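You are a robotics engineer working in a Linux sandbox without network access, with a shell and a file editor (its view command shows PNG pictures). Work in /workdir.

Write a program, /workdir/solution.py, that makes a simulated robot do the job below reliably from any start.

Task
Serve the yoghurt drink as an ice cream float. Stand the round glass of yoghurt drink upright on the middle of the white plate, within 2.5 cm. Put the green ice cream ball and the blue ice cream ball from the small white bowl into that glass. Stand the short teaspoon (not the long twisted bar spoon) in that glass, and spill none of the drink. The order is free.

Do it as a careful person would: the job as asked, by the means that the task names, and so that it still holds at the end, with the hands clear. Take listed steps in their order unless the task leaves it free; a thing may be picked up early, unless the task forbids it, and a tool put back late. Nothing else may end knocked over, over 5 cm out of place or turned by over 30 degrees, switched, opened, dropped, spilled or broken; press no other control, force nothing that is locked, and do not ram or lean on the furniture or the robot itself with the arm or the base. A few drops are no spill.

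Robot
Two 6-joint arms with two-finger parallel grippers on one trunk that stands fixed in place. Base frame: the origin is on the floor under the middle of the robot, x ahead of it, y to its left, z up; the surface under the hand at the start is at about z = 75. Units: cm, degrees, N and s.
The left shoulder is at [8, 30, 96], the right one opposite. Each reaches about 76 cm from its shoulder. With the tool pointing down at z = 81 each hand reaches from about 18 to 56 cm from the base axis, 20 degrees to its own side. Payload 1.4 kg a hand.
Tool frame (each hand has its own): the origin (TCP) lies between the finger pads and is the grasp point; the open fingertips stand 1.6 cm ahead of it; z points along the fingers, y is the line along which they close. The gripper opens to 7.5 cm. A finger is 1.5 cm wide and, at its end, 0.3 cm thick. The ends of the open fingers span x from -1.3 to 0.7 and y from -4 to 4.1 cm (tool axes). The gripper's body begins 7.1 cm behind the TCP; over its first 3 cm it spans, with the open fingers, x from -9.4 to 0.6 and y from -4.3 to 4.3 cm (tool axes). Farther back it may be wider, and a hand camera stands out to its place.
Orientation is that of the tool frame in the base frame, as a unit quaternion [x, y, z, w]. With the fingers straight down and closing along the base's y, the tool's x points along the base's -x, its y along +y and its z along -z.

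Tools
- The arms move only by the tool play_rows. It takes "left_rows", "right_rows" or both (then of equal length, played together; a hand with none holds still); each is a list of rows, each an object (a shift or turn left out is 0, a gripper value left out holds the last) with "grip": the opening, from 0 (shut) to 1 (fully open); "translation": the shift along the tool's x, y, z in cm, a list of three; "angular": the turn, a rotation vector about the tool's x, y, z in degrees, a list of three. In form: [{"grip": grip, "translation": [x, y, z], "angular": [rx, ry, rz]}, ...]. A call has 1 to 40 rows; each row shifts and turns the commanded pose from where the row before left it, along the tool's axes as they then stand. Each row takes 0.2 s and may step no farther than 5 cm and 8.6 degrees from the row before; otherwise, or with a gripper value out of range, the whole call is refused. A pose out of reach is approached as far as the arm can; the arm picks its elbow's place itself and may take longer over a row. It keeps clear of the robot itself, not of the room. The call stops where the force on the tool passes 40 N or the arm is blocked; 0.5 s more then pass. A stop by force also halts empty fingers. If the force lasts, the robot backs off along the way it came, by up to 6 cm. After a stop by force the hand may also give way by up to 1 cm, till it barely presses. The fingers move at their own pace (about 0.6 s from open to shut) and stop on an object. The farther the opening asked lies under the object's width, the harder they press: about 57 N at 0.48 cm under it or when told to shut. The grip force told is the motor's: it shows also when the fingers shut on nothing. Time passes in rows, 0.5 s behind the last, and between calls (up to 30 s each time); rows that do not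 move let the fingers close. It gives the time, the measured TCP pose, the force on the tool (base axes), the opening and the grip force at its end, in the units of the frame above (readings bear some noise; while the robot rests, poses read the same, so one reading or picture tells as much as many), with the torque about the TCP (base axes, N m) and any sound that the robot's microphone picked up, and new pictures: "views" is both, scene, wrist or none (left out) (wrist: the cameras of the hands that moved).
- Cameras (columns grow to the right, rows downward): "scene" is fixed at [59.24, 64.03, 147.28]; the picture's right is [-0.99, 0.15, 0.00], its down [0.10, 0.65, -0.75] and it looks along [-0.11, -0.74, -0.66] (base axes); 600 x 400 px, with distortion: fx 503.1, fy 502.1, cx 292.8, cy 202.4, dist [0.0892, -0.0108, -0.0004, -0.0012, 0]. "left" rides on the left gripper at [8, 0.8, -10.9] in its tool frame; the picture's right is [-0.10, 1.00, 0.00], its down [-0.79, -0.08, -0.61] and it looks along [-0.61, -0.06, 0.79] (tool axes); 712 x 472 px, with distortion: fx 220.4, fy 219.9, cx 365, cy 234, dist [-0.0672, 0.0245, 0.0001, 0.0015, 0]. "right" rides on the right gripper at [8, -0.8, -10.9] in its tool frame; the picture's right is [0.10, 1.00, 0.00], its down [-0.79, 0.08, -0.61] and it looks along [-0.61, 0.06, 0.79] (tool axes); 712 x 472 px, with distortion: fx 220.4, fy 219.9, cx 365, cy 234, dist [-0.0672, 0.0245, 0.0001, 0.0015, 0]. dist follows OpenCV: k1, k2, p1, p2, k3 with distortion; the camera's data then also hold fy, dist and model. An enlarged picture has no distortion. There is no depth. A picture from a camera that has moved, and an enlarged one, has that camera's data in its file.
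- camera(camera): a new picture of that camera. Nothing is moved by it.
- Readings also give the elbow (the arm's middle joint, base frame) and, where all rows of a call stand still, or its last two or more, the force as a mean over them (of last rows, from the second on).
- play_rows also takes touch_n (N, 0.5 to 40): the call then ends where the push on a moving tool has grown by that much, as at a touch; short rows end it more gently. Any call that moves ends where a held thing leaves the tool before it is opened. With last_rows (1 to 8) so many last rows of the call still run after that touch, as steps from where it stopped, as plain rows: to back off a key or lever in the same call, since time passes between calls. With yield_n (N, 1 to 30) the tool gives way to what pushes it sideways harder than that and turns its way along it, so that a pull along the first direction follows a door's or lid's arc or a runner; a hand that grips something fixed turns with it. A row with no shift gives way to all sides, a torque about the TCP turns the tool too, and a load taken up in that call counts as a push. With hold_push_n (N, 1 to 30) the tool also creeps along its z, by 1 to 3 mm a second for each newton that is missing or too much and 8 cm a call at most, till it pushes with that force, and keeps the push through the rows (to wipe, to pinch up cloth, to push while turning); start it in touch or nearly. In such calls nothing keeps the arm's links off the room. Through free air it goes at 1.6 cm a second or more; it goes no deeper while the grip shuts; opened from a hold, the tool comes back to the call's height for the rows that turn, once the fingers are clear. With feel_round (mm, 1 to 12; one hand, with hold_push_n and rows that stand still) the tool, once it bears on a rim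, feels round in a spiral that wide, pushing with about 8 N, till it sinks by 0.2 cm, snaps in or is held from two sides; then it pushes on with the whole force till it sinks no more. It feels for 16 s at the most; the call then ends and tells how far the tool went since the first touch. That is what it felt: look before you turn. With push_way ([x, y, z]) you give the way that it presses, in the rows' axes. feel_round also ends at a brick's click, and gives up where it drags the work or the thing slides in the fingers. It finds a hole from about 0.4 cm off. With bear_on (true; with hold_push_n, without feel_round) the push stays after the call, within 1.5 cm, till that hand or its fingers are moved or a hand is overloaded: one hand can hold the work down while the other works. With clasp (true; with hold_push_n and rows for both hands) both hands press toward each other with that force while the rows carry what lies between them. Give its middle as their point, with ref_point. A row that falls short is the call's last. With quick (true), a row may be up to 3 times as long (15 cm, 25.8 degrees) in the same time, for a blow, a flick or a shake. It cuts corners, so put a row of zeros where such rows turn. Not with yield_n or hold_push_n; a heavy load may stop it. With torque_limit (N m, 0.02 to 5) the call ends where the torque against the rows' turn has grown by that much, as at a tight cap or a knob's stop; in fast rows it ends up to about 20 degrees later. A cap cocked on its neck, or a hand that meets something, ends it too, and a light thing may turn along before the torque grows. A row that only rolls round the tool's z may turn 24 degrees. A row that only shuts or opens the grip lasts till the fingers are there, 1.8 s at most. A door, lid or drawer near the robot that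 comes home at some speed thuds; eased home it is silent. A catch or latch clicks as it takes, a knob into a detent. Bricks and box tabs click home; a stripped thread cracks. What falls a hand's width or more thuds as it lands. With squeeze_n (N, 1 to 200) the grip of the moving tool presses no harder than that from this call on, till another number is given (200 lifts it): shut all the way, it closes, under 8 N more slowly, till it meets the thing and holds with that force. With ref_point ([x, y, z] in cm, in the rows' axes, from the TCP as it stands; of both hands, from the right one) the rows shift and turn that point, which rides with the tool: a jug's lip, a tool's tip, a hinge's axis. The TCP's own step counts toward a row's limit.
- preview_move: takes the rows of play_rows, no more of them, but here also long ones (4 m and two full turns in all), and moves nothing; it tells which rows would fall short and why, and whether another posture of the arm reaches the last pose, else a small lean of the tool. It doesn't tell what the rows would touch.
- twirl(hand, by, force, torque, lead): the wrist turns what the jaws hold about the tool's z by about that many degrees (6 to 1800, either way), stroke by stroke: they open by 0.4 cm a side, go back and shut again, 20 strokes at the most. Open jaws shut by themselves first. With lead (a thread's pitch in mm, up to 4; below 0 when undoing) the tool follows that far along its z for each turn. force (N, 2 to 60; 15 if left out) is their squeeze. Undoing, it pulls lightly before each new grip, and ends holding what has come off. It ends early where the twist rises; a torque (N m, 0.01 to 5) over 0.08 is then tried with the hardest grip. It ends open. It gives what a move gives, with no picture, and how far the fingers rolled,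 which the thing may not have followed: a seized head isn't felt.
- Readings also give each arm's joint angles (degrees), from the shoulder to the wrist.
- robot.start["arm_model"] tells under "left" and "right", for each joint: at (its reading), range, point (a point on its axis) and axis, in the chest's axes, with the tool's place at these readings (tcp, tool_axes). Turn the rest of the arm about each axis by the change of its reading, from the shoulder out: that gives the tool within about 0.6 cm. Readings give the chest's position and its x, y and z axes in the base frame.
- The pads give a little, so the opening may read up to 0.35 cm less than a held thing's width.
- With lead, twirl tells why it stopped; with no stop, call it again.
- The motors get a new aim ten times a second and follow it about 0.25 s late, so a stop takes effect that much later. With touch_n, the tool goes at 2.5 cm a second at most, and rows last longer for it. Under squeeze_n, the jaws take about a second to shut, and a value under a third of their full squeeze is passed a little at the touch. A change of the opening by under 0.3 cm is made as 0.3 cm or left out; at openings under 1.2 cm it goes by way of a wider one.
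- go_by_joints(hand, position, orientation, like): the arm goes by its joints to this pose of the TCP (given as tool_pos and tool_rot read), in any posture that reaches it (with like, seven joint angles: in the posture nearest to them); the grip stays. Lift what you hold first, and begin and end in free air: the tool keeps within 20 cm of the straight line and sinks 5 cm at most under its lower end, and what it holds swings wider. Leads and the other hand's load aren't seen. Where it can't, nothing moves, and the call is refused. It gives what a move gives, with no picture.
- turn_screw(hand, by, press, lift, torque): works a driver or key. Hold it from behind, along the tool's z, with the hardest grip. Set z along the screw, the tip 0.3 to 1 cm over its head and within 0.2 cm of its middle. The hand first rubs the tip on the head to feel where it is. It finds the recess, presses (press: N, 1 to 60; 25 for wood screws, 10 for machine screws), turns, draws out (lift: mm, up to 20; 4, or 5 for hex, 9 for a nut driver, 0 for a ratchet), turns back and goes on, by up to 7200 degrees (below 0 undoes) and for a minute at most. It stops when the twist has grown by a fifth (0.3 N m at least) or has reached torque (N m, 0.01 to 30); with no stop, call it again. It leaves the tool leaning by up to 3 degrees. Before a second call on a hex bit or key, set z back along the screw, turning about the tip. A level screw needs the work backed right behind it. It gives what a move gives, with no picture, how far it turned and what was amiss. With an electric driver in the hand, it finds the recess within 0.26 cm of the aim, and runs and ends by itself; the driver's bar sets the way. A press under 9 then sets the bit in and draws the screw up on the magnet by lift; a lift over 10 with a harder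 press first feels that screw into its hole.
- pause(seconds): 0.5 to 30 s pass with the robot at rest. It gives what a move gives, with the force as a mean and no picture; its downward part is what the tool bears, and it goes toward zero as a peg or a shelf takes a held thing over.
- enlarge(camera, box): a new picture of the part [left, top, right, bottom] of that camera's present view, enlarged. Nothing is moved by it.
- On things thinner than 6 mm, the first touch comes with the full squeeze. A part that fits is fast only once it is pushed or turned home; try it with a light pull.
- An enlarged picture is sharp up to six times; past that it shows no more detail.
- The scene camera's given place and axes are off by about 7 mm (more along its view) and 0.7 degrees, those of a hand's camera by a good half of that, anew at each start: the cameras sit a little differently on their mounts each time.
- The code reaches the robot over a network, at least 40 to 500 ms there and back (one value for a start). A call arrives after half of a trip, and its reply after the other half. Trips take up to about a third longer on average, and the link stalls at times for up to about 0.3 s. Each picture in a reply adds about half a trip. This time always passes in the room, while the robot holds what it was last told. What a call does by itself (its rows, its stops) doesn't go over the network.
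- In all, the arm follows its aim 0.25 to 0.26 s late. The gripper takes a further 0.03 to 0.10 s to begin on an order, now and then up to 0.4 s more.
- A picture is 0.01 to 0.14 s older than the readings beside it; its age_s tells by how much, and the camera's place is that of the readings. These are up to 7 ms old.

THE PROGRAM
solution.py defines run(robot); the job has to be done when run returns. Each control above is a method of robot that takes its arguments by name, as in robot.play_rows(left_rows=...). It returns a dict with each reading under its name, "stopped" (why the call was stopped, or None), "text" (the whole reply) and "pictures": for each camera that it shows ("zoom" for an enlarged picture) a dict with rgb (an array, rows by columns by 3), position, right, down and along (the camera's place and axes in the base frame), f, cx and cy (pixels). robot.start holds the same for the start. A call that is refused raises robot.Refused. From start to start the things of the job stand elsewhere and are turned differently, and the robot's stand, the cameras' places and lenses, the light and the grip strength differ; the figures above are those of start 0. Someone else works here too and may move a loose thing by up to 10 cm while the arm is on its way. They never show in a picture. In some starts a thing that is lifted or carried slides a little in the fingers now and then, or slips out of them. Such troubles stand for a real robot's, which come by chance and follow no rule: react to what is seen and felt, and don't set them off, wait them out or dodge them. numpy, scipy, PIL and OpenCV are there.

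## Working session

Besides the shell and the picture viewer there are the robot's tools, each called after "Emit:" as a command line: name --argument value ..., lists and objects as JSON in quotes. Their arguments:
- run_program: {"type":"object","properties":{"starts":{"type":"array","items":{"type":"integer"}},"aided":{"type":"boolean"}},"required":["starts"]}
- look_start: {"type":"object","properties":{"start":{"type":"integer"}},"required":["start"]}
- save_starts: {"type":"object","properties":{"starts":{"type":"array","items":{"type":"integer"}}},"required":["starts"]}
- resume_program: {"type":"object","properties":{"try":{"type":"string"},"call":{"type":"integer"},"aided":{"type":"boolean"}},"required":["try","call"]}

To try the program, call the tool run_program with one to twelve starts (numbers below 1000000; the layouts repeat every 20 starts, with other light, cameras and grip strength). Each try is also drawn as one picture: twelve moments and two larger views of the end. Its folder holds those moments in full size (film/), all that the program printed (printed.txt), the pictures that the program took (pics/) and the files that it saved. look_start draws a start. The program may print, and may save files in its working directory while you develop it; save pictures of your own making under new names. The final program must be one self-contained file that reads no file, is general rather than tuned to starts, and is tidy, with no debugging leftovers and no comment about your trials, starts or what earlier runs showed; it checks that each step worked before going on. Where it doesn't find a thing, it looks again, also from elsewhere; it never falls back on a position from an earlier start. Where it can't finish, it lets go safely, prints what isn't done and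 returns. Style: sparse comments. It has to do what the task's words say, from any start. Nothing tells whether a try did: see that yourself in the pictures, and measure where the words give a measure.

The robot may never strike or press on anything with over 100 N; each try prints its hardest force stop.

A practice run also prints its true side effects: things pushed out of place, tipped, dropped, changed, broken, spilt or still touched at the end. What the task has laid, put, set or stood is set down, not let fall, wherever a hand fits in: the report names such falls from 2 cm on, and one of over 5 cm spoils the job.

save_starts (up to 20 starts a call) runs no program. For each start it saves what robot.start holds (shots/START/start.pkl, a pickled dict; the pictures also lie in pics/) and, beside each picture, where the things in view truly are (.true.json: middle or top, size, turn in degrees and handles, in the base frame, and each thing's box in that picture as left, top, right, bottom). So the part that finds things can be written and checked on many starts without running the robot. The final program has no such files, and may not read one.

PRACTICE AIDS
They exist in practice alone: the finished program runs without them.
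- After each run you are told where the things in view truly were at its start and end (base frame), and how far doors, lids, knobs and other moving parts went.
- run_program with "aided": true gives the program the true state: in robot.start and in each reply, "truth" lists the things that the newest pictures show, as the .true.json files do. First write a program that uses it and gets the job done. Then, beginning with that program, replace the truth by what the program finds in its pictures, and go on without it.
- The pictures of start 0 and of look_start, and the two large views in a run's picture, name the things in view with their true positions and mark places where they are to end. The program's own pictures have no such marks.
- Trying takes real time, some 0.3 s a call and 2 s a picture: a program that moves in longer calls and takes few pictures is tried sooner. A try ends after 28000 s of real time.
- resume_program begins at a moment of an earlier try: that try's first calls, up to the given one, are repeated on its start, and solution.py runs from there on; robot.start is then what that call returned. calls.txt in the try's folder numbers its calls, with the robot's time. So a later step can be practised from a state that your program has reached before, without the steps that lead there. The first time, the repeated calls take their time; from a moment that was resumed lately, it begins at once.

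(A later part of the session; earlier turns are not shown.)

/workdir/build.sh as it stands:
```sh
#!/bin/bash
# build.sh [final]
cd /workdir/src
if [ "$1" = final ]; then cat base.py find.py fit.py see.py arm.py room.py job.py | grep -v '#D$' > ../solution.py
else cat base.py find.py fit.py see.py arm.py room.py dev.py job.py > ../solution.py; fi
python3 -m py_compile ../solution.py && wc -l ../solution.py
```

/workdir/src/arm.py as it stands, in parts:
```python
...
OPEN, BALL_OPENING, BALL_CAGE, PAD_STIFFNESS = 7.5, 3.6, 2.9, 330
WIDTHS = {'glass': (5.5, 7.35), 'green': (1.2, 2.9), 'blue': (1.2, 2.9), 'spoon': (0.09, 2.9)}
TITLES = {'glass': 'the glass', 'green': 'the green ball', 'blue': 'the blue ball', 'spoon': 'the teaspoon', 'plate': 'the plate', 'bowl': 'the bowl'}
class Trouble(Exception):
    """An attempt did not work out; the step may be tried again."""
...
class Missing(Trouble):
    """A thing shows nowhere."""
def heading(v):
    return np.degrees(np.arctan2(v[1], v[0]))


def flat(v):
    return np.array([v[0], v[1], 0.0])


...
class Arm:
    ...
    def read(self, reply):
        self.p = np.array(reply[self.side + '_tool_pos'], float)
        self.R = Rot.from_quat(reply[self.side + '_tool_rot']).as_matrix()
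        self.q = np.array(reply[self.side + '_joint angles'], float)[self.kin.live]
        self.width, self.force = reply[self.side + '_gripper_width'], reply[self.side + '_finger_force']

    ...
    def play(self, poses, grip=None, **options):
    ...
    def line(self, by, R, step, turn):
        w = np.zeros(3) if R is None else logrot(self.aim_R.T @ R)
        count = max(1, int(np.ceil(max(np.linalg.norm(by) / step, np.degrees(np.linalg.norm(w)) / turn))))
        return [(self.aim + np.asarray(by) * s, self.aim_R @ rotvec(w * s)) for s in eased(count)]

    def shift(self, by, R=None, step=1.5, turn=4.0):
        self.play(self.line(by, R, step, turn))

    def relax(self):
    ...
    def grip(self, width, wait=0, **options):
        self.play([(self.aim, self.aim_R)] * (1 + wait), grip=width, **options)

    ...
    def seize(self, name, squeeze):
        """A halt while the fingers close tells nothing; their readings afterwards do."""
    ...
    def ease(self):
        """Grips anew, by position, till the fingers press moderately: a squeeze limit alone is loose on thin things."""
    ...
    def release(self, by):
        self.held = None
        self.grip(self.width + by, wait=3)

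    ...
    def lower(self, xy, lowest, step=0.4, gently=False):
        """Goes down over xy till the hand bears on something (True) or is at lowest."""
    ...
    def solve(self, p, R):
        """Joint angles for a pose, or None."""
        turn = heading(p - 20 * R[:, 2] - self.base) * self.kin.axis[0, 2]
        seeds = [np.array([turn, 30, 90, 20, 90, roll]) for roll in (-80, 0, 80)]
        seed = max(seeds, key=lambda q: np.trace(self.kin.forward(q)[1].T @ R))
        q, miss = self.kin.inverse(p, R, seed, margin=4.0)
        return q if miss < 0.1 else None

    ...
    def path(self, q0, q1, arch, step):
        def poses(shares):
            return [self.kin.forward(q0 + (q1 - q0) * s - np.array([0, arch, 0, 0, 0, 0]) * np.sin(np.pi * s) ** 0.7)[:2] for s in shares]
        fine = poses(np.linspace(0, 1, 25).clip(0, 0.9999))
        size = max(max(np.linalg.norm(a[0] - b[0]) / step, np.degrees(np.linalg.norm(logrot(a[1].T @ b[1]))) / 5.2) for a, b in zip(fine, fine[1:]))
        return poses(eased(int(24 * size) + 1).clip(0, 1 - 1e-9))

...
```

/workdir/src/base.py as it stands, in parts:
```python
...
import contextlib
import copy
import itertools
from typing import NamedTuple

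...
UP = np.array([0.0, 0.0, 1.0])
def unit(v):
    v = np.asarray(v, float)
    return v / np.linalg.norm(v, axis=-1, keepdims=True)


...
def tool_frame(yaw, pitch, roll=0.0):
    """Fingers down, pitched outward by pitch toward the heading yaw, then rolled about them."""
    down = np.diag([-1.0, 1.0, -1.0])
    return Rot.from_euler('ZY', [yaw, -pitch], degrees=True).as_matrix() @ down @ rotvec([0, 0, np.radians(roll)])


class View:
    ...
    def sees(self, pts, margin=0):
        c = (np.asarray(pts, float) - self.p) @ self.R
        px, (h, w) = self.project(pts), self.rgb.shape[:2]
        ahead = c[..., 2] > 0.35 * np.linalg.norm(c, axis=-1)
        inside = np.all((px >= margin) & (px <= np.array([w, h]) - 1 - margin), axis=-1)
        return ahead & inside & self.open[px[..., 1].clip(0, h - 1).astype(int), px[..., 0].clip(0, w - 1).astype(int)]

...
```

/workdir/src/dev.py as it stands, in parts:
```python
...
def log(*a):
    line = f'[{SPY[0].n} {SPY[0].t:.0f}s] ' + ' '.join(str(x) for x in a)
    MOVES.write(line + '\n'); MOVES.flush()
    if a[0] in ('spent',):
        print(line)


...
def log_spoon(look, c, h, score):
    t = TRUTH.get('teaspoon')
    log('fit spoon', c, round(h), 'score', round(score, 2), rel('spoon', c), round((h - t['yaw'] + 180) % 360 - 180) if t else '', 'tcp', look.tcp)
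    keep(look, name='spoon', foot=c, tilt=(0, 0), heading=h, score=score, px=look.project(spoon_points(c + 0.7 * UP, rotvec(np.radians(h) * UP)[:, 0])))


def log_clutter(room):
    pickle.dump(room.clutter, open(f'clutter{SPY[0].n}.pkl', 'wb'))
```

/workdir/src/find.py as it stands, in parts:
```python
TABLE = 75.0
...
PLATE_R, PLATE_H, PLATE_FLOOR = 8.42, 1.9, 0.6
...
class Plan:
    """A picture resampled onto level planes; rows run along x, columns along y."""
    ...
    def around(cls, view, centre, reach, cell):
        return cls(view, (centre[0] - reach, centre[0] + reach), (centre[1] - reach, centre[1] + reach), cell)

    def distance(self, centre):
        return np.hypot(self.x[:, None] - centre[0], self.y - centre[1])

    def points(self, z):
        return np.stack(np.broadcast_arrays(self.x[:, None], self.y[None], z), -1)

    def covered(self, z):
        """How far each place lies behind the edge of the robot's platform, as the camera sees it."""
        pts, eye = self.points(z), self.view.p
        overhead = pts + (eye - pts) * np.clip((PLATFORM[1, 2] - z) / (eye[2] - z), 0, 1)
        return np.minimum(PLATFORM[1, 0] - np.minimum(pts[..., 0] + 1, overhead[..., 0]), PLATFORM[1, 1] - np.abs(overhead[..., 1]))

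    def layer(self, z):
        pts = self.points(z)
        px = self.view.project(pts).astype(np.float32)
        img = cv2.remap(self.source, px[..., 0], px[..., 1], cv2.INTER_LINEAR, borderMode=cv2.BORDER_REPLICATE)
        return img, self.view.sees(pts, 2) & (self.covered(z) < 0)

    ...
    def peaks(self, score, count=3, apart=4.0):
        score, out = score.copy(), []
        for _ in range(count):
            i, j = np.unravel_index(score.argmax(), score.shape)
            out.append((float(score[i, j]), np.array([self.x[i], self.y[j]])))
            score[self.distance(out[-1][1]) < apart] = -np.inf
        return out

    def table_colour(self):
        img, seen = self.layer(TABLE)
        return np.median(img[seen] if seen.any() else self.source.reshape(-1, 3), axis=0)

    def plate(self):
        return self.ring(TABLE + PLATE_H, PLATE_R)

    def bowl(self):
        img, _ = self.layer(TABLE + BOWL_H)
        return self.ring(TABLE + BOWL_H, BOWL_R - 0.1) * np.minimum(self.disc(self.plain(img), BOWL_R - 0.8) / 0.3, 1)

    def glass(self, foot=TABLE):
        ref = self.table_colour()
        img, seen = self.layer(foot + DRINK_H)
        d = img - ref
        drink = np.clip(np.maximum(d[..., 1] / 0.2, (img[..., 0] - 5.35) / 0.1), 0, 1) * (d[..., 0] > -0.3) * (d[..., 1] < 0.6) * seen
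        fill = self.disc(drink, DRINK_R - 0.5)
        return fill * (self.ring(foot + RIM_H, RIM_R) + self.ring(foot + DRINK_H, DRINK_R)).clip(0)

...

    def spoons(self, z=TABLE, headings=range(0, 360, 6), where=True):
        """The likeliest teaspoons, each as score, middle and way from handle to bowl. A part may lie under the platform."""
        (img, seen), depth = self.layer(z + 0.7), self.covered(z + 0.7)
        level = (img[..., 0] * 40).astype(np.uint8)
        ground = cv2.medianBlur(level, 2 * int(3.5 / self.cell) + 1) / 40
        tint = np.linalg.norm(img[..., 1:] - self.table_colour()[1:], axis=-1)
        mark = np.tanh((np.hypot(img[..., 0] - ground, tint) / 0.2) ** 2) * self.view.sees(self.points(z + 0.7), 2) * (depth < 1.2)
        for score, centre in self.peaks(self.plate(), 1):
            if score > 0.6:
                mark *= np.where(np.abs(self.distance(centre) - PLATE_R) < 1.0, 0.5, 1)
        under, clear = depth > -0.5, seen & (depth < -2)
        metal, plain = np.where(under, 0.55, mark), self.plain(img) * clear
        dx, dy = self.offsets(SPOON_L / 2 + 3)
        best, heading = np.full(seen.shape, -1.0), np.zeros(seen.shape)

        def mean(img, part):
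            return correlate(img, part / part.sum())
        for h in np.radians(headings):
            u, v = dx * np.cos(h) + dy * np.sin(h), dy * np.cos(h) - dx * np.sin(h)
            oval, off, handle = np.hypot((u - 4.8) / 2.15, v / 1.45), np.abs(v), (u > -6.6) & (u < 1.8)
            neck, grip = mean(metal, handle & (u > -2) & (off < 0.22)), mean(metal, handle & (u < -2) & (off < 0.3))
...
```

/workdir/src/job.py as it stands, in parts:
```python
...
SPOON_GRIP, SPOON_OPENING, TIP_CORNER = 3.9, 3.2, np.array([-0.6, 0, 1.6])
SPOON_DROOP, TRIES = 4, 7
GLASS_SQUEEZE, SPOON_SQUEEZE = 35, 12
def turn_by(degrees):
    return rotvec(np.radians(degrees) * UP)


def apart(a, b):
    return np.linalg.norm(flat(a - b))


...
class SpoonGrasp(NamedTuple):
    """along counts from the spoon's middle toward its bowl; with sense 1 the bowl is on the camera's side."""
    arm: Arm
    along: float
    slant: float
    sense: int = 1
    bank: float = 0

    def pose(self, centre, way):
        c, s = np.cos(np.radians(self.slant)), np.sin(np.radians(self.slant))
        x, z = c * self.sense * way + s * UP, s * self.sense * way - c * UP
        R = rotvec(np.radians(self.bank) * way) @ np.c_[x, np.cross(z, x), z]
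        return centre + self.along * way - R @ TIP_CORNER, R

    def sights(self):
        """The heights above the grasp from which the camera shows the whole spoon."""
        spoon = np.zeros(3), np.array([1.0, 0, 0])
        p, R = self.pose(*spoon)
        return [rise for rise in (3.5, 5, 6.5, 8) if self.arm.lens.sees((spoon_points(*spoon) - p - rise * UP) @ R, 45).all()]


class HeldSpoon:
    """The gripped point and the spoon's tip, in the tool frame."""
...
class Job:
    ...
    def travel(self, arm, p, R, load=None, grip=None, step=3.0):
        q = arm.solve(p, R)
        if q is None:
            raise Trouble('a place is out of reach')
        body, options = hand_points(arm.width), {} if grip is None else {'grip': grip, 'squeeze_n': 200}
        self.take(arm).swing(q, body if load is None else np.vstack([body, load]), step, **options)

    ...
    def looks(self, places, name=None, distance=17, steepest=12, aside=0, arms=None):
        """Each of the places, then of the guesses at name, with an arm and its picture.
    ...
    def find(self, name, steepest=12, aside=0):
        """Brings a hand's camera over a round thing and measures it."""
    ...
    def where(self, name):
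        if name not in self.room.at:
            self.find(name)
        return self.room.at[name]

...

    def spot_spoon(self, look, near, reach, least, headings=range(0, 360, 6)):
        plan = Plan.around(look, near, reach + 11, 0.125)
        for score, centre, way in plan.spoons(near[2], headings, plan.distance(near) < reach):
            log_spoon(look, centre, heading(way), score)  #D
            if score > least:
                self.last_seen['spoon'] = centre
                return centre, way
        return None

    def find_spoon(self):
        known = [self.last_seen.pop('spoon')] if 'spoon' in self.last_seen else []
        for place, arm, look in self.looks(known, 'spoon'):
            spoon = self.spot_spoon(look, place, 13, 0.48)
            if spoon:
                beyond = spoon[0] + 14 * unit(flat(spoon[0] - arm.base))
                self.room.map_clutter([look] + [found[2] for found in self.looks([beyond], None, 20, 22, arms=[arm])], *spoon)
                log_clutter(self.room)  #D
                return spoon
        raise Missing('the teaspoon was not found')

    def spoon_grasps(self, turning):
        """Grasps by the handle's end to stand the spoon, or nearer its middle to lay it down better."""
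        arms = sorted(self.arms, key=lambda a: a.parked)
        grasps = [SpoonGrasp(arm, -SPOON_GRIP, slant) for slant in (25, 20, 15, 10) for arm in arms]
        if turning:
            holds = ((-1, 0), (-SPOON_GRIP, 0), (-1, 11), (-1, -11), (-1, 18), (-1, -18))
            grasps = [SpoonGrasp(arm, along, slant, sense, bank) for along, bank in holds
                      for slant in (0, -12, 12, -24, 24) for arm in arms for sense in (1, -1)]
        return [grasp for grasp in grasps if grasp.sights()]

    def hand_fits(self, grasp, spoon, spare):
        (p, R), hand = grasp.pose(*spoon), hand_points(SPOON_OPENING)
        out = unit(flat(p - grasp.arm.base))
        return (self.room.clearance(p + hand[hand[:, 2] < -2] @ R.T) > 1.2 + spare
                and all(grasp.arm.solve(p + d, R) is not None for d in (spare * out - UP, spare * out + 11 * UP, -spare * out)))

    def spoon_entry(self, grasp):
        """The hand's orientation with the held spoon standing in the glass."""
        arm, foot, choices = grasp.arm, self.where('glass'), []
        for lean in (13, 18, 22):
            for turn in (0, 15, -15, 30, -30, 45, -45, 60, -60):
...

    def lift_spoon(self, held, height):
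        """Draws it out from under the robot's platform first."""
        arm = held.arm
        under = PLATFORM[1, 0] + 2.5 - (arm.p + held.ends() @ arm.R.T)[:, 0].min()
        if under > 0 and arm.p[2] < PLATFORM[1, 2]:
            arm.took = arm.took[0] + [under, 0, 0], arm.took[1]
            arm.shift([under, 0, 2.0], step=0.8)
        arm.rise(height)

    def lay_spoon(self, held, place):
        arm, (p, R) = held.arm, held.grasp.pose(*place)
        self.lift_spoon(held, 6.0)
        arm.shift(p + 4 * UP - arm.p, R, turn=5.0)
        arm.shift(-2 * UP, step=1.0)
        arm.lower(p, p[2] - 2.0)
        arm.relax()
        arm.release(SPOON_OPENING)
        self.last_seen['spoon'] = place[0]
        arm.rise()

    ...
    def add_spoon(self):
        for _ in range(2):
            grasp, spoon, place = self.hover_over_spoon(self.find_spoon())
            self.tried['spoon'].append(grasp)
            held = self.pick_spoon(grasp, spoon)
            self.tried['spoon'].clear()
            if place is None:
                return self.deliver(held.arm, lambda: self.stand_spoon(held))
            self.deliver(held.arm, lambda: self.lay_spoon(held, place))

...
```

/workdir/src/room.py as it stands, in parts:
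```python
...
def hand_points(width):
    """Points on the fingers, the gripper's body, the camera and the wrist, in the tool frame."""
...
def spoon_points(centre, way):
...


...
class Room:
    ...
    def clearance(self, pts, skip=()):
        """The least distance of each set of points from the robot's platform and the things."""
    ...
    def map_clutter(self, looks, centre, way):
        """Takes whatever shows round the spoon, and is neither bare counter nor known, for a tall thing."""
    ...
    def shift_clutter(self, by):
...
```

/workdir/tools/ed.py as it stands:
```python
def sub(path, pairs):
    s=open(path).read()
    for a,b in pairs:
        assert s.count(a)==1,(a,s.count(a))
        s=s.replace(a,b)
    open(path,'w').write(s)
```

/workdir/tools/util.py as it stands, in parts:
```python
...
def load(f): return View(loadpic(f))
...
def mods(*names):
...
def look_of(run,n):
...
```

```bash
cd /workdir; ls -la /tmp/sp*.py /tmp/*.pkl 2>/dev/null | head -30; for f in /tmp/sp*.py; do echo "== $f"; head -c 1500 $f; done | head -120; ls runs | sed 's/_.*//' | sort | uniq -c | tr '\n' ' '
```

```text
-rw-r--r-- 1 agent agent     26038 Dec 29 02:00 /tmp/cams.pkl
-rw-r--r-- 1 agent agent  59220957 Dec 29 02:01 /tmp/clut.pkl
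-rw-r--r-- 1 agent agent    216391 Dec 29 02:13 /tmp/g2.pkl
-rw-r--r-- 1 agent agent    118301 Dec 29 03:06 /tmp/m2.pkl
-rw-r--r-- 1 agent agent  96101431 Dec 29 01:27 /tmp/near.pkl
-rw-r--r-- 1 agent agent 215422472 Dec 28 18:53 /tmp/rod.pkl
-rw-r--r-- 1 agent agent     11092 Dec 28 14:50 /tmp/sp.pkl
-rw-r--r-- 1 agent agent      1174 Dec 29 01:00 /tmp/sp.py
-rw-r--r-- 1 agent agent      1156 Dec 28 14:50 /tmp/sp_data.py
-rw-r--r-- 1 agent agent      1704 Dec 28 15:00 /tmp/sp_det.py
-rw-r--r-- 1 agent agent      1399 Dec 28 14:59 /tmp/sp_det2.py
-rw-r--r-- 1 agent agent      1575 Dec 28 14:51 /tmp/sp_fit.py
-rw-r--r-- 1 agent agent       845 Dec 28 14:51 /tmp/sp_view.py
== /tmp/sp.py
import glob,re
rows=[]
for f in sorted(glob.glob('runs/*/moves.txt')):
    L=open(f).read().split('\n')
    run=f.split('/')[1]
    glass=any('left the tool' in l and re.search(r'w=([0-9.]+)',l) and i<70 and 'p=[' in l and float(re.search(r'p=\[ *([0-9.]+)',l).group(1))>45 for i,l in enumerate(L))
    for i,l in enumerate(L):
        if 'spoon touch' in l:
            z0=None;last=None;out='';lifted=False;ws=[]
            for m in L[i+1:i+90]:
                if 'spoon touch' in m or 'afloat' in m: break
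                if 'trouble' in m: out+=' T:'+m.split('trouble')[1][:40]; break
                g=re.search(r'p=\[([^\]]*)\].* w=([0-9.]+) ([0-9.]+)',m)
                if not g: continue
                z=float(g.group(1).split()[2]); w=float(g.group(2)); F=float(g.group(3))
                if z0 is None: z0=z
                if z>z0+1.5: lifted=True
                if not lifted: last=(w,F)
                else:
                    if 'left the tool' in m: out=f'LOST at z={z:.1f}'; break
                    if w>2: out='ok'; break
                    ws.append(w)
            print(run,last,'minw',min(ws) if ws else '',out,'GLASS-SLIP' if glass else '')
== /tmp/sp_data.py
import sys; sys.path.insert(0,'/workdir/tools')
from util import *
mods('base','find','fit','see')
data=[]
for d in sorted(glob.glob('/workdir/runs/01[0-3]_*')):
    run=os.path.basename(d)
    try: F=pickle.load(open(d+'/fits.pkl','rb'))
    except Exception: continue
    seen={}
    for f in F:
        t=f['truth'].get('spoon')
        if f['name']=='glass' and 0.05<f['width']<1.2 and t and (f['n'] not in seen or f['score']>seen[f['n']]['score']): seen[f['n']]=f
    for n,f in seen.items():
        t=f['truth']['spoon']; g=f['truth']['glass']
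        tool=rotvec([*f['tilt'],0])@f['tool']
        gc=np.array(g['centre'],float); gc[2]=g['foot_top_z'][0]
        off=f['foot']-gc
        y,ti=np.radians(t['yaw']),np.radians(t['tilt'])
        ax=np.array([np.cos(y)*np.cos(ti),np.sin(y)*np.cos(ti),-np.sin(ti)])
        c=tool.T@(np.array(t['centre'])+off-f['tcp']); a=tool.T@ax
        data.append((run,n,c,a))
        print(run,n,'w',f['width'],'sc',round(f['score'],2),'c',c,'ax',a,'ang',round(np.degrees(np.arctan2(a[2],a[0]))),'tip',c+7*a,'pitch',round(np.degrees(np.arccos(-tool[2,2]))), t['tilt'])
pickle.dump(data,open('/tmp/sp.pkl','wb'))
== /tmp/sp_det.py
import sys; sys.path.insert(0,'/workdir/tools')
from util import *
from multiprocessing import Pool
mods('base','find','fit','see')
def first(g): return next(g,(0,np.zeros(3),np.array([1,0,0])))
def scene(a):
    run,n=a
    v=load(pics_of(run)[n])
    return run[4:],n,[(round(s,2),c[:2].round(1).tolist()) for s,c,w in Plan(v).spoons()]
def hand(a):
    run,n=a
    L,F=look_of(run,n); f=[f for f in F if f['name']=='spoon'][0]; t=f['truth']['spoon']
    lying=t['tilt']<20
    near=np.r_[t['centre'][:2],75] if lying else f['foot']
    P=Plan.around(L,near,18,0.125); sc,c,w=first(P.spoons(where=P.distance(near)<7))
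    return (run,n,lying,f['score'],sc,c[:2]-near[:2],(np.degrees(np.arctan2(w[1],w[0]))-t['yaw']+180)%360-180,f['tcp'][2])
if __name__=='__main__':
  with Pool(os.cpu_count()) as p:
    if 's' in sys.argv[1]:
        jobs=[]
        for d in sorted(glob.glob('/workdir/runs/013_*')):
            r=os.path.basename(d); ns=[n for n,f in pics_of(r).items() if 'scene' in f]
            jobs+=[(r,n) for n in ns[:3]]
        for r in p.map(scene,jobs): print(*r)
    if 'h' in sys.argv[1]:
        jobs=[]
        for d in sorted(glob.glob('/workdir/runs/013_*')):
            ns=sorted({f['n'] for f in pickle.load(open(d+'/fits.pkl','rb')) if f['name']=='spoon' and f['truth'].get('spoon')})
            jobs+=[(os.path.basename(d),n) for n in ns[:14]]
        R=p.map(hand,jobs)
        for r in R:
            if (not r[2] and max(r[3],r[4])>0.35) or (r[2] and (r[4]<0.58 or r[4]== /tmp/sp_det2.py
import sys; sys.path.insert(0,'/workdir/tools')
from util import *
mods('base','find','fit','see','room')
ims=[]
def one(v,near,cell,tag):
    P=Plan.around(v,np.r_[near,75],16,cell); sc,h=P.spoon(); sc=sc*(P.distance(near)<5)
    i,j=np.unravel_index(sc.argmax(),sc.shape)
    px=v.project(P.points(75.7)).astype(np.float32)
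    im=cv2.remap(v.rgb,px[...,0],px[...,1],cv2.INTER_LINEAR); k=300/im.shape[0]; im=cv2.resize(im,(300,300))
    cov=cv2.resize(P.covered(75.7).astype(np.float32),(300,300)); im[np.abs(cov)<0.06]=(0,255,0)
    pts=spoon_points(np.array([P.x[i],P.y[j],0]),rotvec(np.radians(h[i,j])*UP)[:,0])
    dots(im,(pts[:,[1,0]]-[P.y[0],P.x[0]])/cell,s=k)
    cv2.putText(im,f'{tag} {sc[i,j]:.2f}',(4,290),0,0.5,(255,255,0),1); ims.append(im)
for s,near in ((2,(15,34)),(7,(16,29)),(5,(15,-3)),(1,(29,41)),(21,(46,0)),(29,(49,-17)),(24,truth(24)['teaspoon']['centre'][:2]),(27,truth(27)['teaspoon']['centre'][:2])):
    one(load(f'/workdir/shots/{s}/pics/000_scene.png'),np.array(near,float),0.2,f's{s}')
for run,n,near in (('013_3',366,(20.6,35.3)),('013_2',290,(18.7,0.3)),('013_14',167,(17.4,13.5)),('013_14',161,(17.4,13.5)),('013_13',258,(36.4,-46.5)),('013_13',262,(37.7,-47)),('013_13',264,(38,-47.5))):
    one(look_of(run,n)[0],np.array(near),0.125,f'{run[4:]}#{n}')
while len(ims)%5: ims.append(ims[0]*0)
save(np.vstack([np.hstack(ims[i:i+5]) for i in range(0,len(ims),5)]))
== /tmp/sp_fit.py
import sys; sys.path.insert(0,'/workdir/tools')
from util import *
mods('base','find','fit','see')
data=pickle.load(open('/tmp/sp.pkl','rb'))
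def scoop_outline(axis, side):
    rows = circle(0, 1, 70)
    u, v = rows[:, :2].T
    pts = np.outer(2.17 * u, axis) + np.outer(1.42 * v * (1 - 0.12 * u), side)
    rows[:, :9] = np.c_[pts, unit(np.roll(pts, -1, 0) - np.roll(pts, 1, 0)), unit(pts)]
    return lambda eye: rows
GRIP=np.array([-0.4,0,1.15])
ims=[]; cnt={}; E=[]
for run,n,c,a in data:
    if not run.startswith('013'): continue
    cnt[run]=cnt.get(run,0)+1
    L,F=look_of(run,n)
    ang=np.radians(float(sys.argv[1])); axis=np.array([np.cos(ang),0,np.sin(ang)]); scoop=GRIP+9.2*axis
    for reach in (1.0,0.5):
        axis=unit(scoop-GRIP)
      1 002       1 003       1 004       1 005       1 006       1 007       3 010      12 011       1 012      12 013       1 014       6 015       1 016       1 017       1 018       1 019       1 020       1 021       1 022       1 023       1 024       3 025       3 026       6 027       1 028       1 029       1 030       3 031       2 032       4 033       6 034       2 035       6 036       1 037       8 038      10 039      11 040       3 041       1 042      12 043 
```

```bash
cd /workdir; python3 - <<'E'
import sys; sys.path.insert(0,'tools')
from ed import sub
sub('src/find.py',[
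("""    def spoons(self, z=TABLE, headings=range(0, 360, 6), where=True):
        \"\"\"The likeliest teaspoons, each as score, middle and way from handle to bowl. A part may lie under the platform.\"\"\"
        (img, seen), depth = self.layer(z + 0.7), self.covered(z + 0.7)
        level = (img[..., 0] * 40).astype(np.uint8)
        ground = cv2.medianBlur(level, 2 * int(3.5 / self.cell) + 1) / 40
        tint = np.linalg.norm(img[..., 1:] - self.table_colour()[1:], axis=-1)
        mark = np.tanh((np.hypot(img[..., 0] - ground, tint) / 0.2) ** 2) * self.view.sees(self.points(z + 0.7), 2) * (depth < 1.2)
        for score, centre in self.peaks(self.plate(), 1):
            if score > 0.6:
                mark *= np.where(np.abs(self.distance(centre) - PLATE_R) < 1.0, 0.5, 1)
        under, clear = depth > -0.5, seen & (depth < -2)
        metal, plain = np.where(under, 0.55, mark), self.plain(img) * clear
""","""    def median(self, img, reach):
        scale, offset = np.array([40, 80, 80]), np.array([0, 128, 128])
        levels = (img * scale + offset).round().clip(0, 255).astype(np.uint8)
        return (cv2.medianBlur(levels, 2 * int(reach / self.cell) + 1) - offset) / scale

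    def marks(self, img, fine):
        \"\"\"How far each place stands out, and how plain it is. With fine, shadows and dishes count as background.\"\"\"
        if fine:
            mark = np.tanh(((img - self.median(img, 0.8)) ** 2).sum(-1) / 0.11 ** 2)
            return mark, 1 - mark
        ground = np.where([True, False, False], self.median(img, 3.5), self.table_colour())
        mark = np.tanh(((img - ground) ** 2).sum(-1) / 0.2 ** 2)
        for score, centre in self.peaks(self.plate(), 1):
            if score > 0.6:
                mark *= np.where(np.abs(self.distance(centre) - PLATE_R) < 1.0, 0.5, 1)
        return mark, self.plain(img)

    def spoons(self, z=TABLE, headings=range(0, 360, 6), where=True, fine=False):
        \"\"\"The likeliest teaspoons, each as score, middle and way from handle to bowl. A part may lie under the platform.\"\"\"
        (img, seen), depth = self.layer(z + 0.7), self.covered(z + 0.7)
        mark, plain = self.marks(img, fine)
        mark = mark * self.view.sees(self.points(z + 0.7), 2) * (depth < 1.2)
        under, clear = depth > -0.5, seen & (depth < -2)
        metal, plain = np.where(under, 0.55, mark), plain * clear
""")])
E
cat > /tmp/p4.py <<'E'
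import sys,os; os.environ['OMP_NUM_THREADS']='1'; sys.path.insert(0,'/workdir/tools')
from util import *
from multiprocessing import Pool
mods('base','find','fit','see')
cv2.setNumThreads(1)
def hand(a):
    run,n=a
    L,F=look_of(run,n); f=[f for f in F if f['name']=='spoon'][0]; t=f['truth']['spoon']
    near=np.r_[t['centre'][:2],75]
    P=Plan.around(L,near,20,0.125); out=[]
    for fine in (False,True):
        true=(0,0,0,0); false=0
        for sc,c,w in P.spoons(where=P.distance(near)<11,fine=fine):
            dh=(np.degrees(np.arctan2(w[1],w[0]))-t['yaw']+180)%360-180
            if np.linalg.norm(c-near)<3.5 and abs(dh)<25 and not true[0]: true=(sc,*(c-near)[:2],dh)
            else: false=max(false,sc)
        out.append((*true,false))
    return (run,n,t['centre'],t['tilt'],f['tcp'][2],f['width'],out)
if __name__=='__main__':
    jobs=[]
    for d in sorted(glob.glob('/workdir/runs/04[013]_*')+glob.glob('/workdir/runs/03[4-9]_*')):
        if not os.path.exists(d+'/fits.pkl'): continue
        ns=sorted({f['n'] for f in pickle.load(open(d+'/fits.pkl','rb')) if f['name']=='spoon' and f['truth'].get('spoon') and f['truth']['spoon']['centre'][2]<78.5})
        jobs+=[(os.path.basename(d),n) for n in ns[:8]]
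    print(len(jobs))
    with Pool(2) as p: R=p.map(hand,jobs)
    pickle.dump(R,open('/tmp/p4.pkl','wb'))
    A=np.array([r[6] for r in R])
    for k in (0,1):
        print('true',np.percentile(A[:,k,0],[5,10,15,25,50,90]),'false',np.percentile(A[:,k,4],[50,90,97,100]))
    for r in R:
        a,b=r[6]
        if min(a[0],b[0])<0.5 or max(a[4],b[4])>0.42: print(r[0],r[1],r[2],r[3],round(r[4]),np.round(a,2),np.round(b,2))
E
time python3 /tmp/p4.py
```

```text
211
Still running in the background as job /tmp/bash_jobs.1000/9ad30d3ab848 (pid 13920).
```

```bash
cat /tmp/bash_jobs.1000/9ad30d3ab848/stdout | cut -c1-170 | head -70; cat /tmp/bash_jobs.1000/9ad30d3ab848/stderr
```

```text
211
true [0.52 0.61 0.63 0.66 0.74 0.83] false [0.21 0.53 0.58 0.82]
true [0.48 0.58 0.62 0.68 0.76 0.82] false [0.16 0.49 0.55 0.83]
034_start43 116 [33.9, 23.6, 75.7] 0 90 [0 0 0 0 0] [0 0 0 0 0]
034_start44 171 [25.3, 13.3, 75.7] 0 92 [ 0.71  1.12  0.12 -1.    0.47] [ 0.68  1.12 -0.5   5.    0.49]
034_start44 175 [25.3, 13.3, 75.7] 0 87 [ 0.79  0.12  0.62 -1.    0.5 ] [ 0.82  0.12  0.25 -1.    0.5 ]
034_start44 177 [25.3, 13.3, 75.7] 0 80 [ 0.75  0.    0.5  -1.    0.56] [ 0.77  0.    0.12 -1.    0.51]
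034_start44 208 [24.7, 14.7, 75.7] 18 93 [ 0.73  1.25 -0.25  1.    0.5 ] [ 0.79  1.12 -0.38  1.    0.52]
034_start44 212 [24.7, 14.7, 75.7] 18 87 [ 0.73  0.25  0.38 -5.    0.53] [ 0.8   0.    0.25 -5.    0.54]
034_start44 214 [24.7, 14.7, 75.7] 18 80 [ 0.71  0.    0.25 -5.    0.55] [ 0.77 -0.12  0.12 -5.    0.55]
034_start45 124 [31.4, 21.7, 75.7] 0 80 [ 0.77 -1.12  0.62 -0.    0.53] [ 0.83 -1.12  0.75 -0.    0.15]
034_start47 156 [36.3, 17.9, 75.7] 18 81 [ 0.72  0.38  0.75 -2.    0.56] [ 0.76  0.12  1.   -2.    0.16]
034_start49 131 [24.7, 15.3, 75.7] 0 92 [ 0.61 -0.25 -0.38  4.    0.47] [ 0.73 -0.25 -0.25 -2.    0.49]
034_start49 135 [24.7, 15.3, 75.7] 0 87 [ 0.72 -0.62  0.25 -8.    0.5 ] [ 0.8  -0.38 -0.25 -2.    0.49]
034_start49 137 [24.7, 15.3, 75.7] 0 80 [ 0.7  -0.38  0.   -2.    0.59] [ 0.77 -0.38  0.   -2.    0.49]
035_start44 13 [25.3, 13.3, 75.7] 0 92 [ 0.71  1.25  0.12 -1.    0.46] [ 0.67  1.12 -0.5   5.    0.49]
035_start44 17 [25.3, 13.3, 75.7] 0 87 [ 0.77  0.25  0.62 -1.    0.49] [ 0.81  0.12  0.25 -1.    0.49]
035_start44 19 [25.3, 13.3, 75.7] 0 80 [ 0.74  0.    0.5  -1.    0.57] [ 0.77 -0.12  0.12 -1.    0.51]
036_start48 114 [29.4, 15.6, 75.7] 0 80 [0.74 0.25 0.12 1.   0.61] [0.83 0.12 0.5  1.   0.  ]
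036_start50 157 [46.9, 21.2, 75.7] 13 80 [ 0.27 -1.38  0.25 -6.    0.03] [ 0.28 -1.38  0.38 -6.    0.06]
036_start51 145 [21.8, -1.6, 75.7] 0 92 [ 0.8   0.12 -0.38  1.    0.33] [ 0.8   0.12 -0.5   1.    0.47]
036_start51 151 [21.8, -1.6, 75.7] 0 80 [ 0.6   0.12 -1.63  1.    0.5 ] [ 0.7   0.   -1.25  1.    0.36]
036_start51 178 [26.3, 6.7, 75.7] 13 81 [ 0.8   0.   -0.    2.    0.54] [0.81 0.   0.12 2.   0.3 ]
036_start51 193 [26.3, 6.7, 75.7] 13 94 [0.   0.   0.   0.   0.82] [0.   0.   0.   0.   0.82]
036_start53 160 [38.6, 32.8, 75.7] 18 80 [ 0.68 -0.5   0.5   1.    0.45] [ 0.66 -0.5   0.5   1.    0.33]
036_start55 161 [29.1, 31.4, 75.7] 0 80 [ 0.64 -0.5   0.25  0.    0.51] [ 0.75 -0.5  -0.12  0.    0.18]
036_start56 115 [27.1, 23.3, 75.7] 0 92 [ 0.83 -0.12  0.62 -4.    0.42] [ 0.78  0.12  0.38 -4.    0.33]
036_start56 152 [27.1, 23.3, 75.7] 0 80 [0.63 0.25 0.75 0.   0.46] [0.71 0.25 0.38 0.   0.13]
038_start40 159 [32.4, 24.6, 75.7] 18 80 [ 0.6   0.5   0.62 -4.    0.48] [ 0.77  0.25  0.62 -4.    0.28]
038_start41 156 [36.1, 10.4, 75.7] 18 81 [0.63 0.88 0.25 6.   0.56] [ 0.74  0.88 -0.38  0.    0.19]
038_start42 202 [43.1, 18.7, 75.7] 13 81 [ 0.78 -0.12 -1.75  1.    0.56] [ 0.77 -0.25 -1.88  1.    0.23]
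038_start54 117 [24.2, 15.3, 75.7] 0 101 [0.7  0.   1.   2.   0.46] [0.76 0.12 0.75 2.   0.51]
038_start54 121 [24.2, 15.3, 75.7] 0 87 [ 0.69 -0.12  0.62  2.    0.5 ] [ 0.81 -0.12  0.25  2.    0.53]
038_start54 123 [24.2, 15.3, 75.7] 0 81 [ 0.76 -0.25  0.38  2.    0.52] [ 0.8  -0.12  0.12  2.    0.54]
038_start54 147 [23.4, 16.2, 75.5] 155 93 [ 0.74  0.    1.25 -0.    0.54] [ 0.74 -0.12  1.12 -0.    0.55]
038_start54 151 [23.4, 16.2, 75.5] 155 87 [ 0.68  0.12  1.   -6.    0.53] [ 0.73 -0.38  0.5  -6.    0.57]
038_start54 153 [23.4, 16.2, 75.5] 155 81 [ 0.78 -0.25  0.75 -6.    0.58] [ 0.77 -0.5   0.38 -0.    0.58]
038_start57 125 [31.3, 25.1, 75.7] 0 81 [ 0.71  0.75 -0.12 -2.    0.54] [ 0.77  0.38  0.12 -2.    0.18]
038_start58 114 [44.1, 17.1, 75.7] 0 92 [ 0.67  0.62 -0.5  -0.    0.32] [ 0.45  1.   -0.5  -0.    0.04]
038_start59 216 [47.4, 7.9, 75.7] 5 80 [ 0.78 -0.38 -0.12 -2.    0.53] [ 0.79 -0.38  0.12 -2.    0.14]
041_start114 121 [24.2, 15.3, 75.7] 0 90 [0.   0.   0.   0.   0.23] [0.   0.   0.   0.   0.23]
041_start114 126 [24.2, 15.3, 75.7] 0 90 [0.   0.   0.   0.   0.23] [0.   0.   0.   0.   0.23]
041_start114 131 [24.2, 15.3, 75.7] 0 92 [0.76 0.   1.   2.   0.4 ] [0.71 0.25 0.75 2.   0.54]
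041_start114 135 [24.2, 15.3, 75.7] 0 87 [ 0.76 -0.12  0.62  2.    0.5 ] [ 0.83 -0.12  0.25  2.    0.54]
041_start114 137 [32.9, 12.1, 75.7] 3 80 [0.   0.   0.   0.   0.25] [0.   0.   0.   0.   0.31]
041_start117 218 [31.3, 25.1, 75.7] 0 80 [ 0.68  0.87 -0.5  -2.    0.58] [ 0.78  0.38  0.   -2.    0.16]
043_start121 156 [40.9, 9.7, 75.7] 0 92 [ 0.63 -0.25  1.5   2.    0.34] [ 0.82 -0.12  1.    2.    0.49]
043_start121 162 [47.6, 11.3, 75.7] 13 80 [ 0.46 -0.88  2.25  6.    0.25] [ 0.59 -0.62  2.12  6.    0.1 ]
043_start121 172 [47.6, 11.3, 75.7] 13 87 [0.   0.   0.   0.   0.29] [ 0.05  0.25  1.38 18.    0.24]
043_start121 185 [47.6, 11.3, 75.7] 13 87 [0.  0.  0.  0.  0.3] [ 0.05  0.12  1.5  18.    0.23]
043_start122 156 [43.5, 15.2, 75.7] 3 80 [ 0.79 -0.25 -1.88 -4.    0.54] [ 0.81 -0.25 -1.88 -4.    0.1 ]
043_start124 109 [25.3, 13.3, 75.7] 0 92 [ 0.7   1.    0.12 -1.    0.34] [ 0.64  1.   -0.5   5.    0.45]
043_start124 113 [25.3, 13.3, 75.7] 0 87 [ 0.81  0.25  0.62 -1.    0.49] [ 0.85  0.12  0.25 -1.    0.49]
043_start124 115 [25.3, 13.3, 75.7] 0 80 [ 0.75  0.25  0.5  -1.    0.5 ] [ 0.83  0.    0.12 -1.    0.52]
043_start124 131 [24.4, 14.8, 75.7] 5 92 [ 0.64  1.38  0.12 -5.    0.41] [ 0.71  1.   -0.38  1.    0.52]
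043_start124 135 [24.4, 14.8, 75.7] 5 87 [0.69 0.62 0.25 1.   0.54] [0.8  0.38 0.12 1.   0.56]
043_start124 137 [24.4, 14.8, 75.7] 5 81 [ 0.69  0.12  0.5  -5.    0.53] [ 0.76  0.   -0.12  1.    0.56]
043_start125 119 [31.4, 21.7, 75.7] 0 80 [ 0.73 -1.12  0.5  -0.    0.61] [ 0.81 -1.12  0.62 -0.    0.17]
043_start126 123 [36.7, 25.5, 75.7] 0 80 [ 0.82  0.   -0.12 -4.    0.54] [ 0.75 -0.38 -0.25  2.    0.16]
043_start127 206 [36.0, 17.9, 75.7] 18 81 [ 0.72  0.5   0.62 -2.    0.62] [ 0.75  0.25  1.25 -2.    0.19]
043_start128 119 [37.2, 21.2, 75.7] 18 80 [  0.33   1.12  -0.62 -20.     0.25] [ 0.43 -0.25 -0.38 -2.    0.36]
043_start129 130 [24.7, 15.3, 75.7] 0 92 [ 0.63 -0.12  0.    4.    0.46] [ 0.7  -0.12  0.25 -2.    0.48]
043_start129 134 [24.7, 15.3, 75.7] 0 87 [ 0.73 -0.5   0.   -2.    0.5 ] [ 0.81 -0.38 -0.25 -2.    0.49]
043_start129 136 [24.7, 15.3, 75.7] 0 80 [ 0.7  -0.5  -0.12 -2.    0.6 ] [ 0.78 -0.5  -0.25 -2.    0.49]
043_start130 152 [45.3, 28.1, 75.7] 5 80 [ 0.74  0.75 -0.5  -5.    0.52] [ 0.8   0.38 -0.75 -5.    0.25]
043_start131 120 [21.8, -1.6, 75.7] 0 92 [0.   0.   0.   0.   0.82] [0.   0.   0.   0.   0.83]
043_start131 129 [21.8, -1.6, 75.7] 0 80 [ 0.71 -0.5  -0.75  1.    0.44] [ 0.74 -0.5  -0.88  1.    0.43]
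043_start131 159 [26.0, 7.9, 75.7] 5 81 [ 0.8   0.    0.12 -1.    0.51] [ 0.82  0.    0.12 -1.    0.31]

real	11m2.758s
user	21m3.300s
sys	0m9.932s
```

```bash
cd /workdir; python3 - <<'E'
import sys; sys.path.insert(0,'tools')
from ed import sub
s=open('src/job.py').read()
a=s.index("    def spot_spoon(self"); b=s.index("    def lift_spoon(self")
new='''    def spot_spoon(self, look, near, reach, least, headings=range(0, 360, 6)):
        plan = Plan.around(look, near, reach + 11, 0.125)
        for fine in (True, False):
            for score, centre, way in plan.spoons(self.room.ground(near), headings, plan.distance(near) < reach, fine):
                log_spoon(look, centre, heading(way), score)  #D
                if score > least:
                    self.last_seen['spoon'] = flat(centre) + TABLE * UP
                    return self.last_seen['spoon'], way
        return None

    def find_spoon(self):
        """One that has been seen before may have fallen onto the plate, behind the glass."""
        known = [self.last_seen['spoon']] if 'spoon' in self.last_seen else []
        round_glass = (self.looks([self.where('glass')], aside=aside) for aside in (50, -50) if known)
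        for place, arm, look in itertools.chain(self.looks(known), *round_glass, self.looks([], 'spoon')):
            spoon = self.spot_spoon(look, place, 13, 0.48)
            if spoon:
                if known and apart(known[0], spoon[0]) > 3:
                    self.tried['spoon'].clear()
                beyond = spoon[0] + 14 * unit(flat(spoon[0] - arm.base))
                self.room.map_clutter([look] + [found[2] for found in self.looks([beyond], None, 20, 22, arms=[arm])], *spoon)
                log_clutter(self.room)  #D
                return spoon
        raise Missing('the teaspoon was not found')

    def spoon_grasps(self):
        """Grasps by the handle's end to stand the spoon, then others all along it to lay it down better."""
        arms = sorted(self.arms, key=lambda a: a.parked)
        grasps = [SpoonGrasp(arm, -SPOON_GRIP, slant, final=True) for slant in (25, 20, 15, 10) for arm in arms]
        holds = [(along, bank) for places in ((-1, -SPOON_GRIP), (1.5, -5.5, 4.8)) for bank in (0, 11, -11, 18, -18) for along in places]
        grasps += [SpoonGrasp(arm, along, slant, sense, bank) for along, bank in holds
                   for slant in (0, -12, 12, -24, 24) for arm in arms for sense in (1, -1)]
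        return [grasp for grasp in grasps if grasp.sights()]

    def spoon_pose(self, grasp, spoon):
        """The hand's pose for a grasp, with the fingertips on whatever lies under them."""
        p, R = grasp.pose(*spoon)
        ground = max(self.room.ground(p + R @ (TIP_CORNER + [0, side * grasp.opening / 2, 0])) for side in (1, -1))
        return p + (ground - TABLE) * UP, R

    def hand_fits(self, grasp, spoon, spare):
        (p, R), hand = self.spoon_pose(grasp, spoon), hand_points(grasp.opening)
        pts, out = p + hand @ R.T, unit(flat(p - grasp.arm.base))
        upper = pts[hand[:, 2] < -2]
        return (self.room.clearance(upper, ('plate',)) > 1.2 + spare and self.room.clearance(np.vstack([upper, pts + 1.5 * UP])) > 0.6 + spare / 2
                and all(grasp.arm.solve(p + d, R) is not None for d in (spare * out - UP, spare * out + 11 * UP, -spare * out)))

    def spoon_entry(self, grasp):
        """The hand's orientation with the held spoon standing in the glass."""
        arm, foot, choices = grasp.arm, self.where('glass'), []
        for lean in (13, 18, 22):
            for turn in (0, 15, -15, 30, -30, 45, -45, 60, -60):
                pitch = 90 - grasp.slant - SPOON_DROOP - lean
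                R = tool_frame(heading(foot - arm.base) + turn, pitch)
                p, back = foot + 11 * UP, -unit(flat(R[:, 2]))
                gap = self.room.clearance(p + hand_points(SPOON_OPENING) @ R.T, ('glass', 'clutter'))
                if gap > 1.8 and all(arm.solve(p + d, R) is not None for d in (-UP, 13 * UP, 13 * UP + 8 * back)):
                    choices.append((min(gap, 4) - abs(turn) / 60 - abs(pitch - 48) / 10, R))
        return max(choices, key=lambda choice: choice[0])[1] if choices else None

    def way_is_free(self, grasp, spoon, place, spare):
        """The spoon is drawn halfway to its place before it turns."""
        start, end = (centre + grasp.along * way for centre, way in (spoon, place))
        turn = (heading(place[1]) - heading(spoon[1]) + 180) % 360 - 180
        least = min(1.5, self.room.clearance(spoon_points(*spoon) + 4 * UP) - 0.2)
        for share, turned in ((0.25, 0), (0.5, 0), (2 / 3, 1 / 3), (5 / 6, 2 / 3)):
            way = turn_by(turned * turn) @ spoon[1]
            pose = start + share * (end - start) - grasp.along * way + 4 * UP, way
            if self.room.clearance(spoon_points(*pose)) < (1.5 if turned * turn else least) or not self.hand_fits(grasp, pose, spare):
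                return False
        return True

    def spoon_plan(self, grasps, spoon, spare):
        """The first of the grasps that serves and, unless it is final, where it lays the spoon ready for one that is."""
        stands = functools.cache(lambda grasp: self.spoon_entry(grasp) is not None)
        finals = [grasp for grasp in self.spoon_grasps() if grasp.final and grasp.slant >= 20]
        moves = sorted(itertools.product(range(-160, 161, 20), *[range(-12, 13, 4)] * 2), key=lambda move: abs(move[0]) / 15 + np.hypot(*move[1:]))
        places = [(spoon[0] + [x, y, 0], turn_by(turn) @ spoon[1]) for turn, x, y in moves[1:]]

        @functools.cache
        def ready(k):
            centre, way = places[k]
            return (self.room.clearance(spoon_points(centre + 0.5 * UP, way)) > 3
                    and any(all(self.hand_fits(g, (centre, turn_by(error) @ way), 1.5) for error in (-9, 9)) and stands(g) for g in finals))
        on_counter = max(self.room.ground(p) for p in spoon_points(*spoon)[1:11]) == TABLE
        for grasp in filter(lambda g: self.hand_fits(g, spoon, spare), grasps):
            if grasp.final and on_counter and stands(grasp):
                return grasp, None
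            for k, place in enumerate([] if grasp.final else places):
                if ready(k) and self.hand_fits(grasp, place, spare + 0.5) and self.way_is_free(grasp, spoon, place, spare):
                    return grasp, place
        raise Trouble('the teaspoon is out of reach')

    def track_spoon(self, arm, spoon, reach, turn):
        seen = self.spot_spoon(arm.look(), spoon[0], reach, 0.38, heading(spoon[1]) + np.linspace(-turn, turn, 17))
        if not seen:
            raise Trouble('the teaspoon is not where it was')
        self.room.shift_clutter(seen[0] - spoon[0])
        return seen

    def opening_at(self, grasp, p, R):
        """Wide where there is room, so that the fingers hide little of the spoon."""
        return OPEN if self.room.clearance(p + hand_points(OPEN) @ R.T) > 2.5 else grasp.opening

    def hover_over_spoon(self, spoon):
        """Brings a hand over the spoon. Gives the grasp, where to lay the spoon if need be, and the spoon as seen from there."""
        def setbacks(grasp):
            return 2.5 * (not grasp.final) + sum(1 + (g == grasp) for g in self.tried['spoon'] if (g.arm, g.sense) == (grasp.arm, grasp.sense))
        for _ in range(4):
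            grasp, _ = self.spoon_plan(sorted(self.spoon_grasps(), key=setbacks), spoon, 0.6)
            self.tried['spoon'].append(grasp)
            p, R = self.spoon_pose(grasp, spoon)
            self.travel(grasp.arm, p + 10 * UP, R, grip=self.opening_at(grasp, p + 10 * UP, R))
            spoon = self.track_spoon(grasp.arm, spoon, 5.5, 20)
            log('spoon plan', grasp.arm.side, grasp[1:])  #D
            with contextlib.suppress(Trouble):
                return *self.spoon_plan([grasp], spoon, 0.2), spoon
        raise Trouble('no grasp of the teaspoon serves')

    def pick_spoon(self, grasp, spoon):
        arm, (p, R) = grasp.arm, self.spoon_pose(grasp, spoon)
        p = p + grasp.sights()[0] * UP
        arm.shift(p - arm.p, R, step=1.0, grip=self.opening_at(grasp, p, R))
        spoon = self.track_spoon(arm, spoon, 1.8, 8)
        p, R = self.spoon_pose(grasp, spoon)
        arm.grip(grasp.opening, wait=2)
        arm.shift(p + 1.5 * UP - arm.p, R, step=1.0)
        arm.lower(p, TABLE - 1.0, gently=p[2] > grasp.pose(*spoon)[0][2])
        log('spoon touch', arm.p - p)  #D
        if arm.p[2] > p[2] + 3.0:
            raise Trouble('the fingers did not get down to the teaspoon')
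        arm.seize('spoon', SPOON_SQUEEZE)
        arm.ease()
        return HeldSpoon(grasp)

'''
s=s[:a]+new+s[b:]
open('src/job.py','w').write(s)
sub('src/job.py',[
("""    bank: float = 0

""","""    bank: float = 0
    final: bool = False

    @property
    def opening(self):
        return SPOON_OPENING + 1.6 * (self.along > 3)

"""),
("""        self.lift_spoon(held, 6.0)
        arm.shift(p + 4 * UP - arm.p, R, turn=5.0)
""","""        self.lift_spoon(held, 6.0)
        arm.shift(flat(p - arm.p) / 2)
        arm.shift(p + 4 * UP - arm.p, R, turn=5.0)
"""),
("""        arm.release(SPOON_OPENING)
""","""        arm.release(held.grasp.opening - arm.width)
"""),
("""            grasp, spoon, place = self.hover_over_spoon(self.find_spoon())
            self.tried['spoon'].append(grasp)
""","""            grasp, place, spoon = self.hover_over_spoon(self.find_spoon())
            log('place', place)  #D
"""),
])
sub('src/arm.py',[("'spoon': (0.09, 2.9)","'spoon': (0.09, 3.05)"),
("""    def shift(self, by, R=None, step=1.5, turn=4.0):
        self.play(self.line(by, R, step, turn))
""","""    def shift(self, by, R=None, step=1.5, turn=4.0, grip=None):
        self.play(self.line(by, R, step, turn), grip)
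""")])
sub('src/base.py',[("import copy\n","import copy\nimport functools\n")])
E
./build.sh; python3 --version; cat src/e10.py; sed -n 1,12p runs/043_start128/calls.txt | cut -c1-150
```

```text
1760 ../solution.py
Python 3.13.15


def run(robot):
    robot = Spy(robot)
    job = Job(robot)
    job.survey()
    job.room.at['glass'] = job.room.at['plate'] + PLATE_FLOOR * UP
    grasp, spoon, place = job.hover_over_spoon(job.find_spoon())
    held = job.pick_spoon(grasp, spoon)
    arm = held.arm

    def soft(*a, **k):
        with contextlib.suppress(Trouble):
            arm.grip(*a, **k)
        return f'{arm.width}/{arm.force}'
    arm.held = None
    w0 = arm.width + arm.force / 330
    print('w0', w0, arm.force)
    for squeeze in (4, 6, 8, 10, 13, 16):
        for k in range(2):
            out = [soft(w0 + 0.45, wait=1, squeeze_n=200), soft(w0 - 0.17, wait=3, squeeze_n=200)]
            out += ['>>', soft(0, wait=2, squeeze_n=squeeze), soft(0, wait=6)]
            print(squeeze, *out)
    for under in (0.1, 0.14, 0.18, 0.22, 0.26):
        out = []
        for k in range(4):
            soft(w0 + 0.45, wait=1, squeeze_n=200)
            out.append(soft(w0 - under, wait=3, squeeze_n=200))
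        print(under, *out)
1 3.7 s play_rows
2 6.5 s play_rows
3 6.8 s camera
4 11.5 s play_rows
5 13.3 s play_rows
6 13.6 s camera
7 17.5 s play_rows
8 17.8 s camera
9 20.8 s play_rows
10 21.1 s camera
11 23.4 s play_rows
12 23.7 s camera
```

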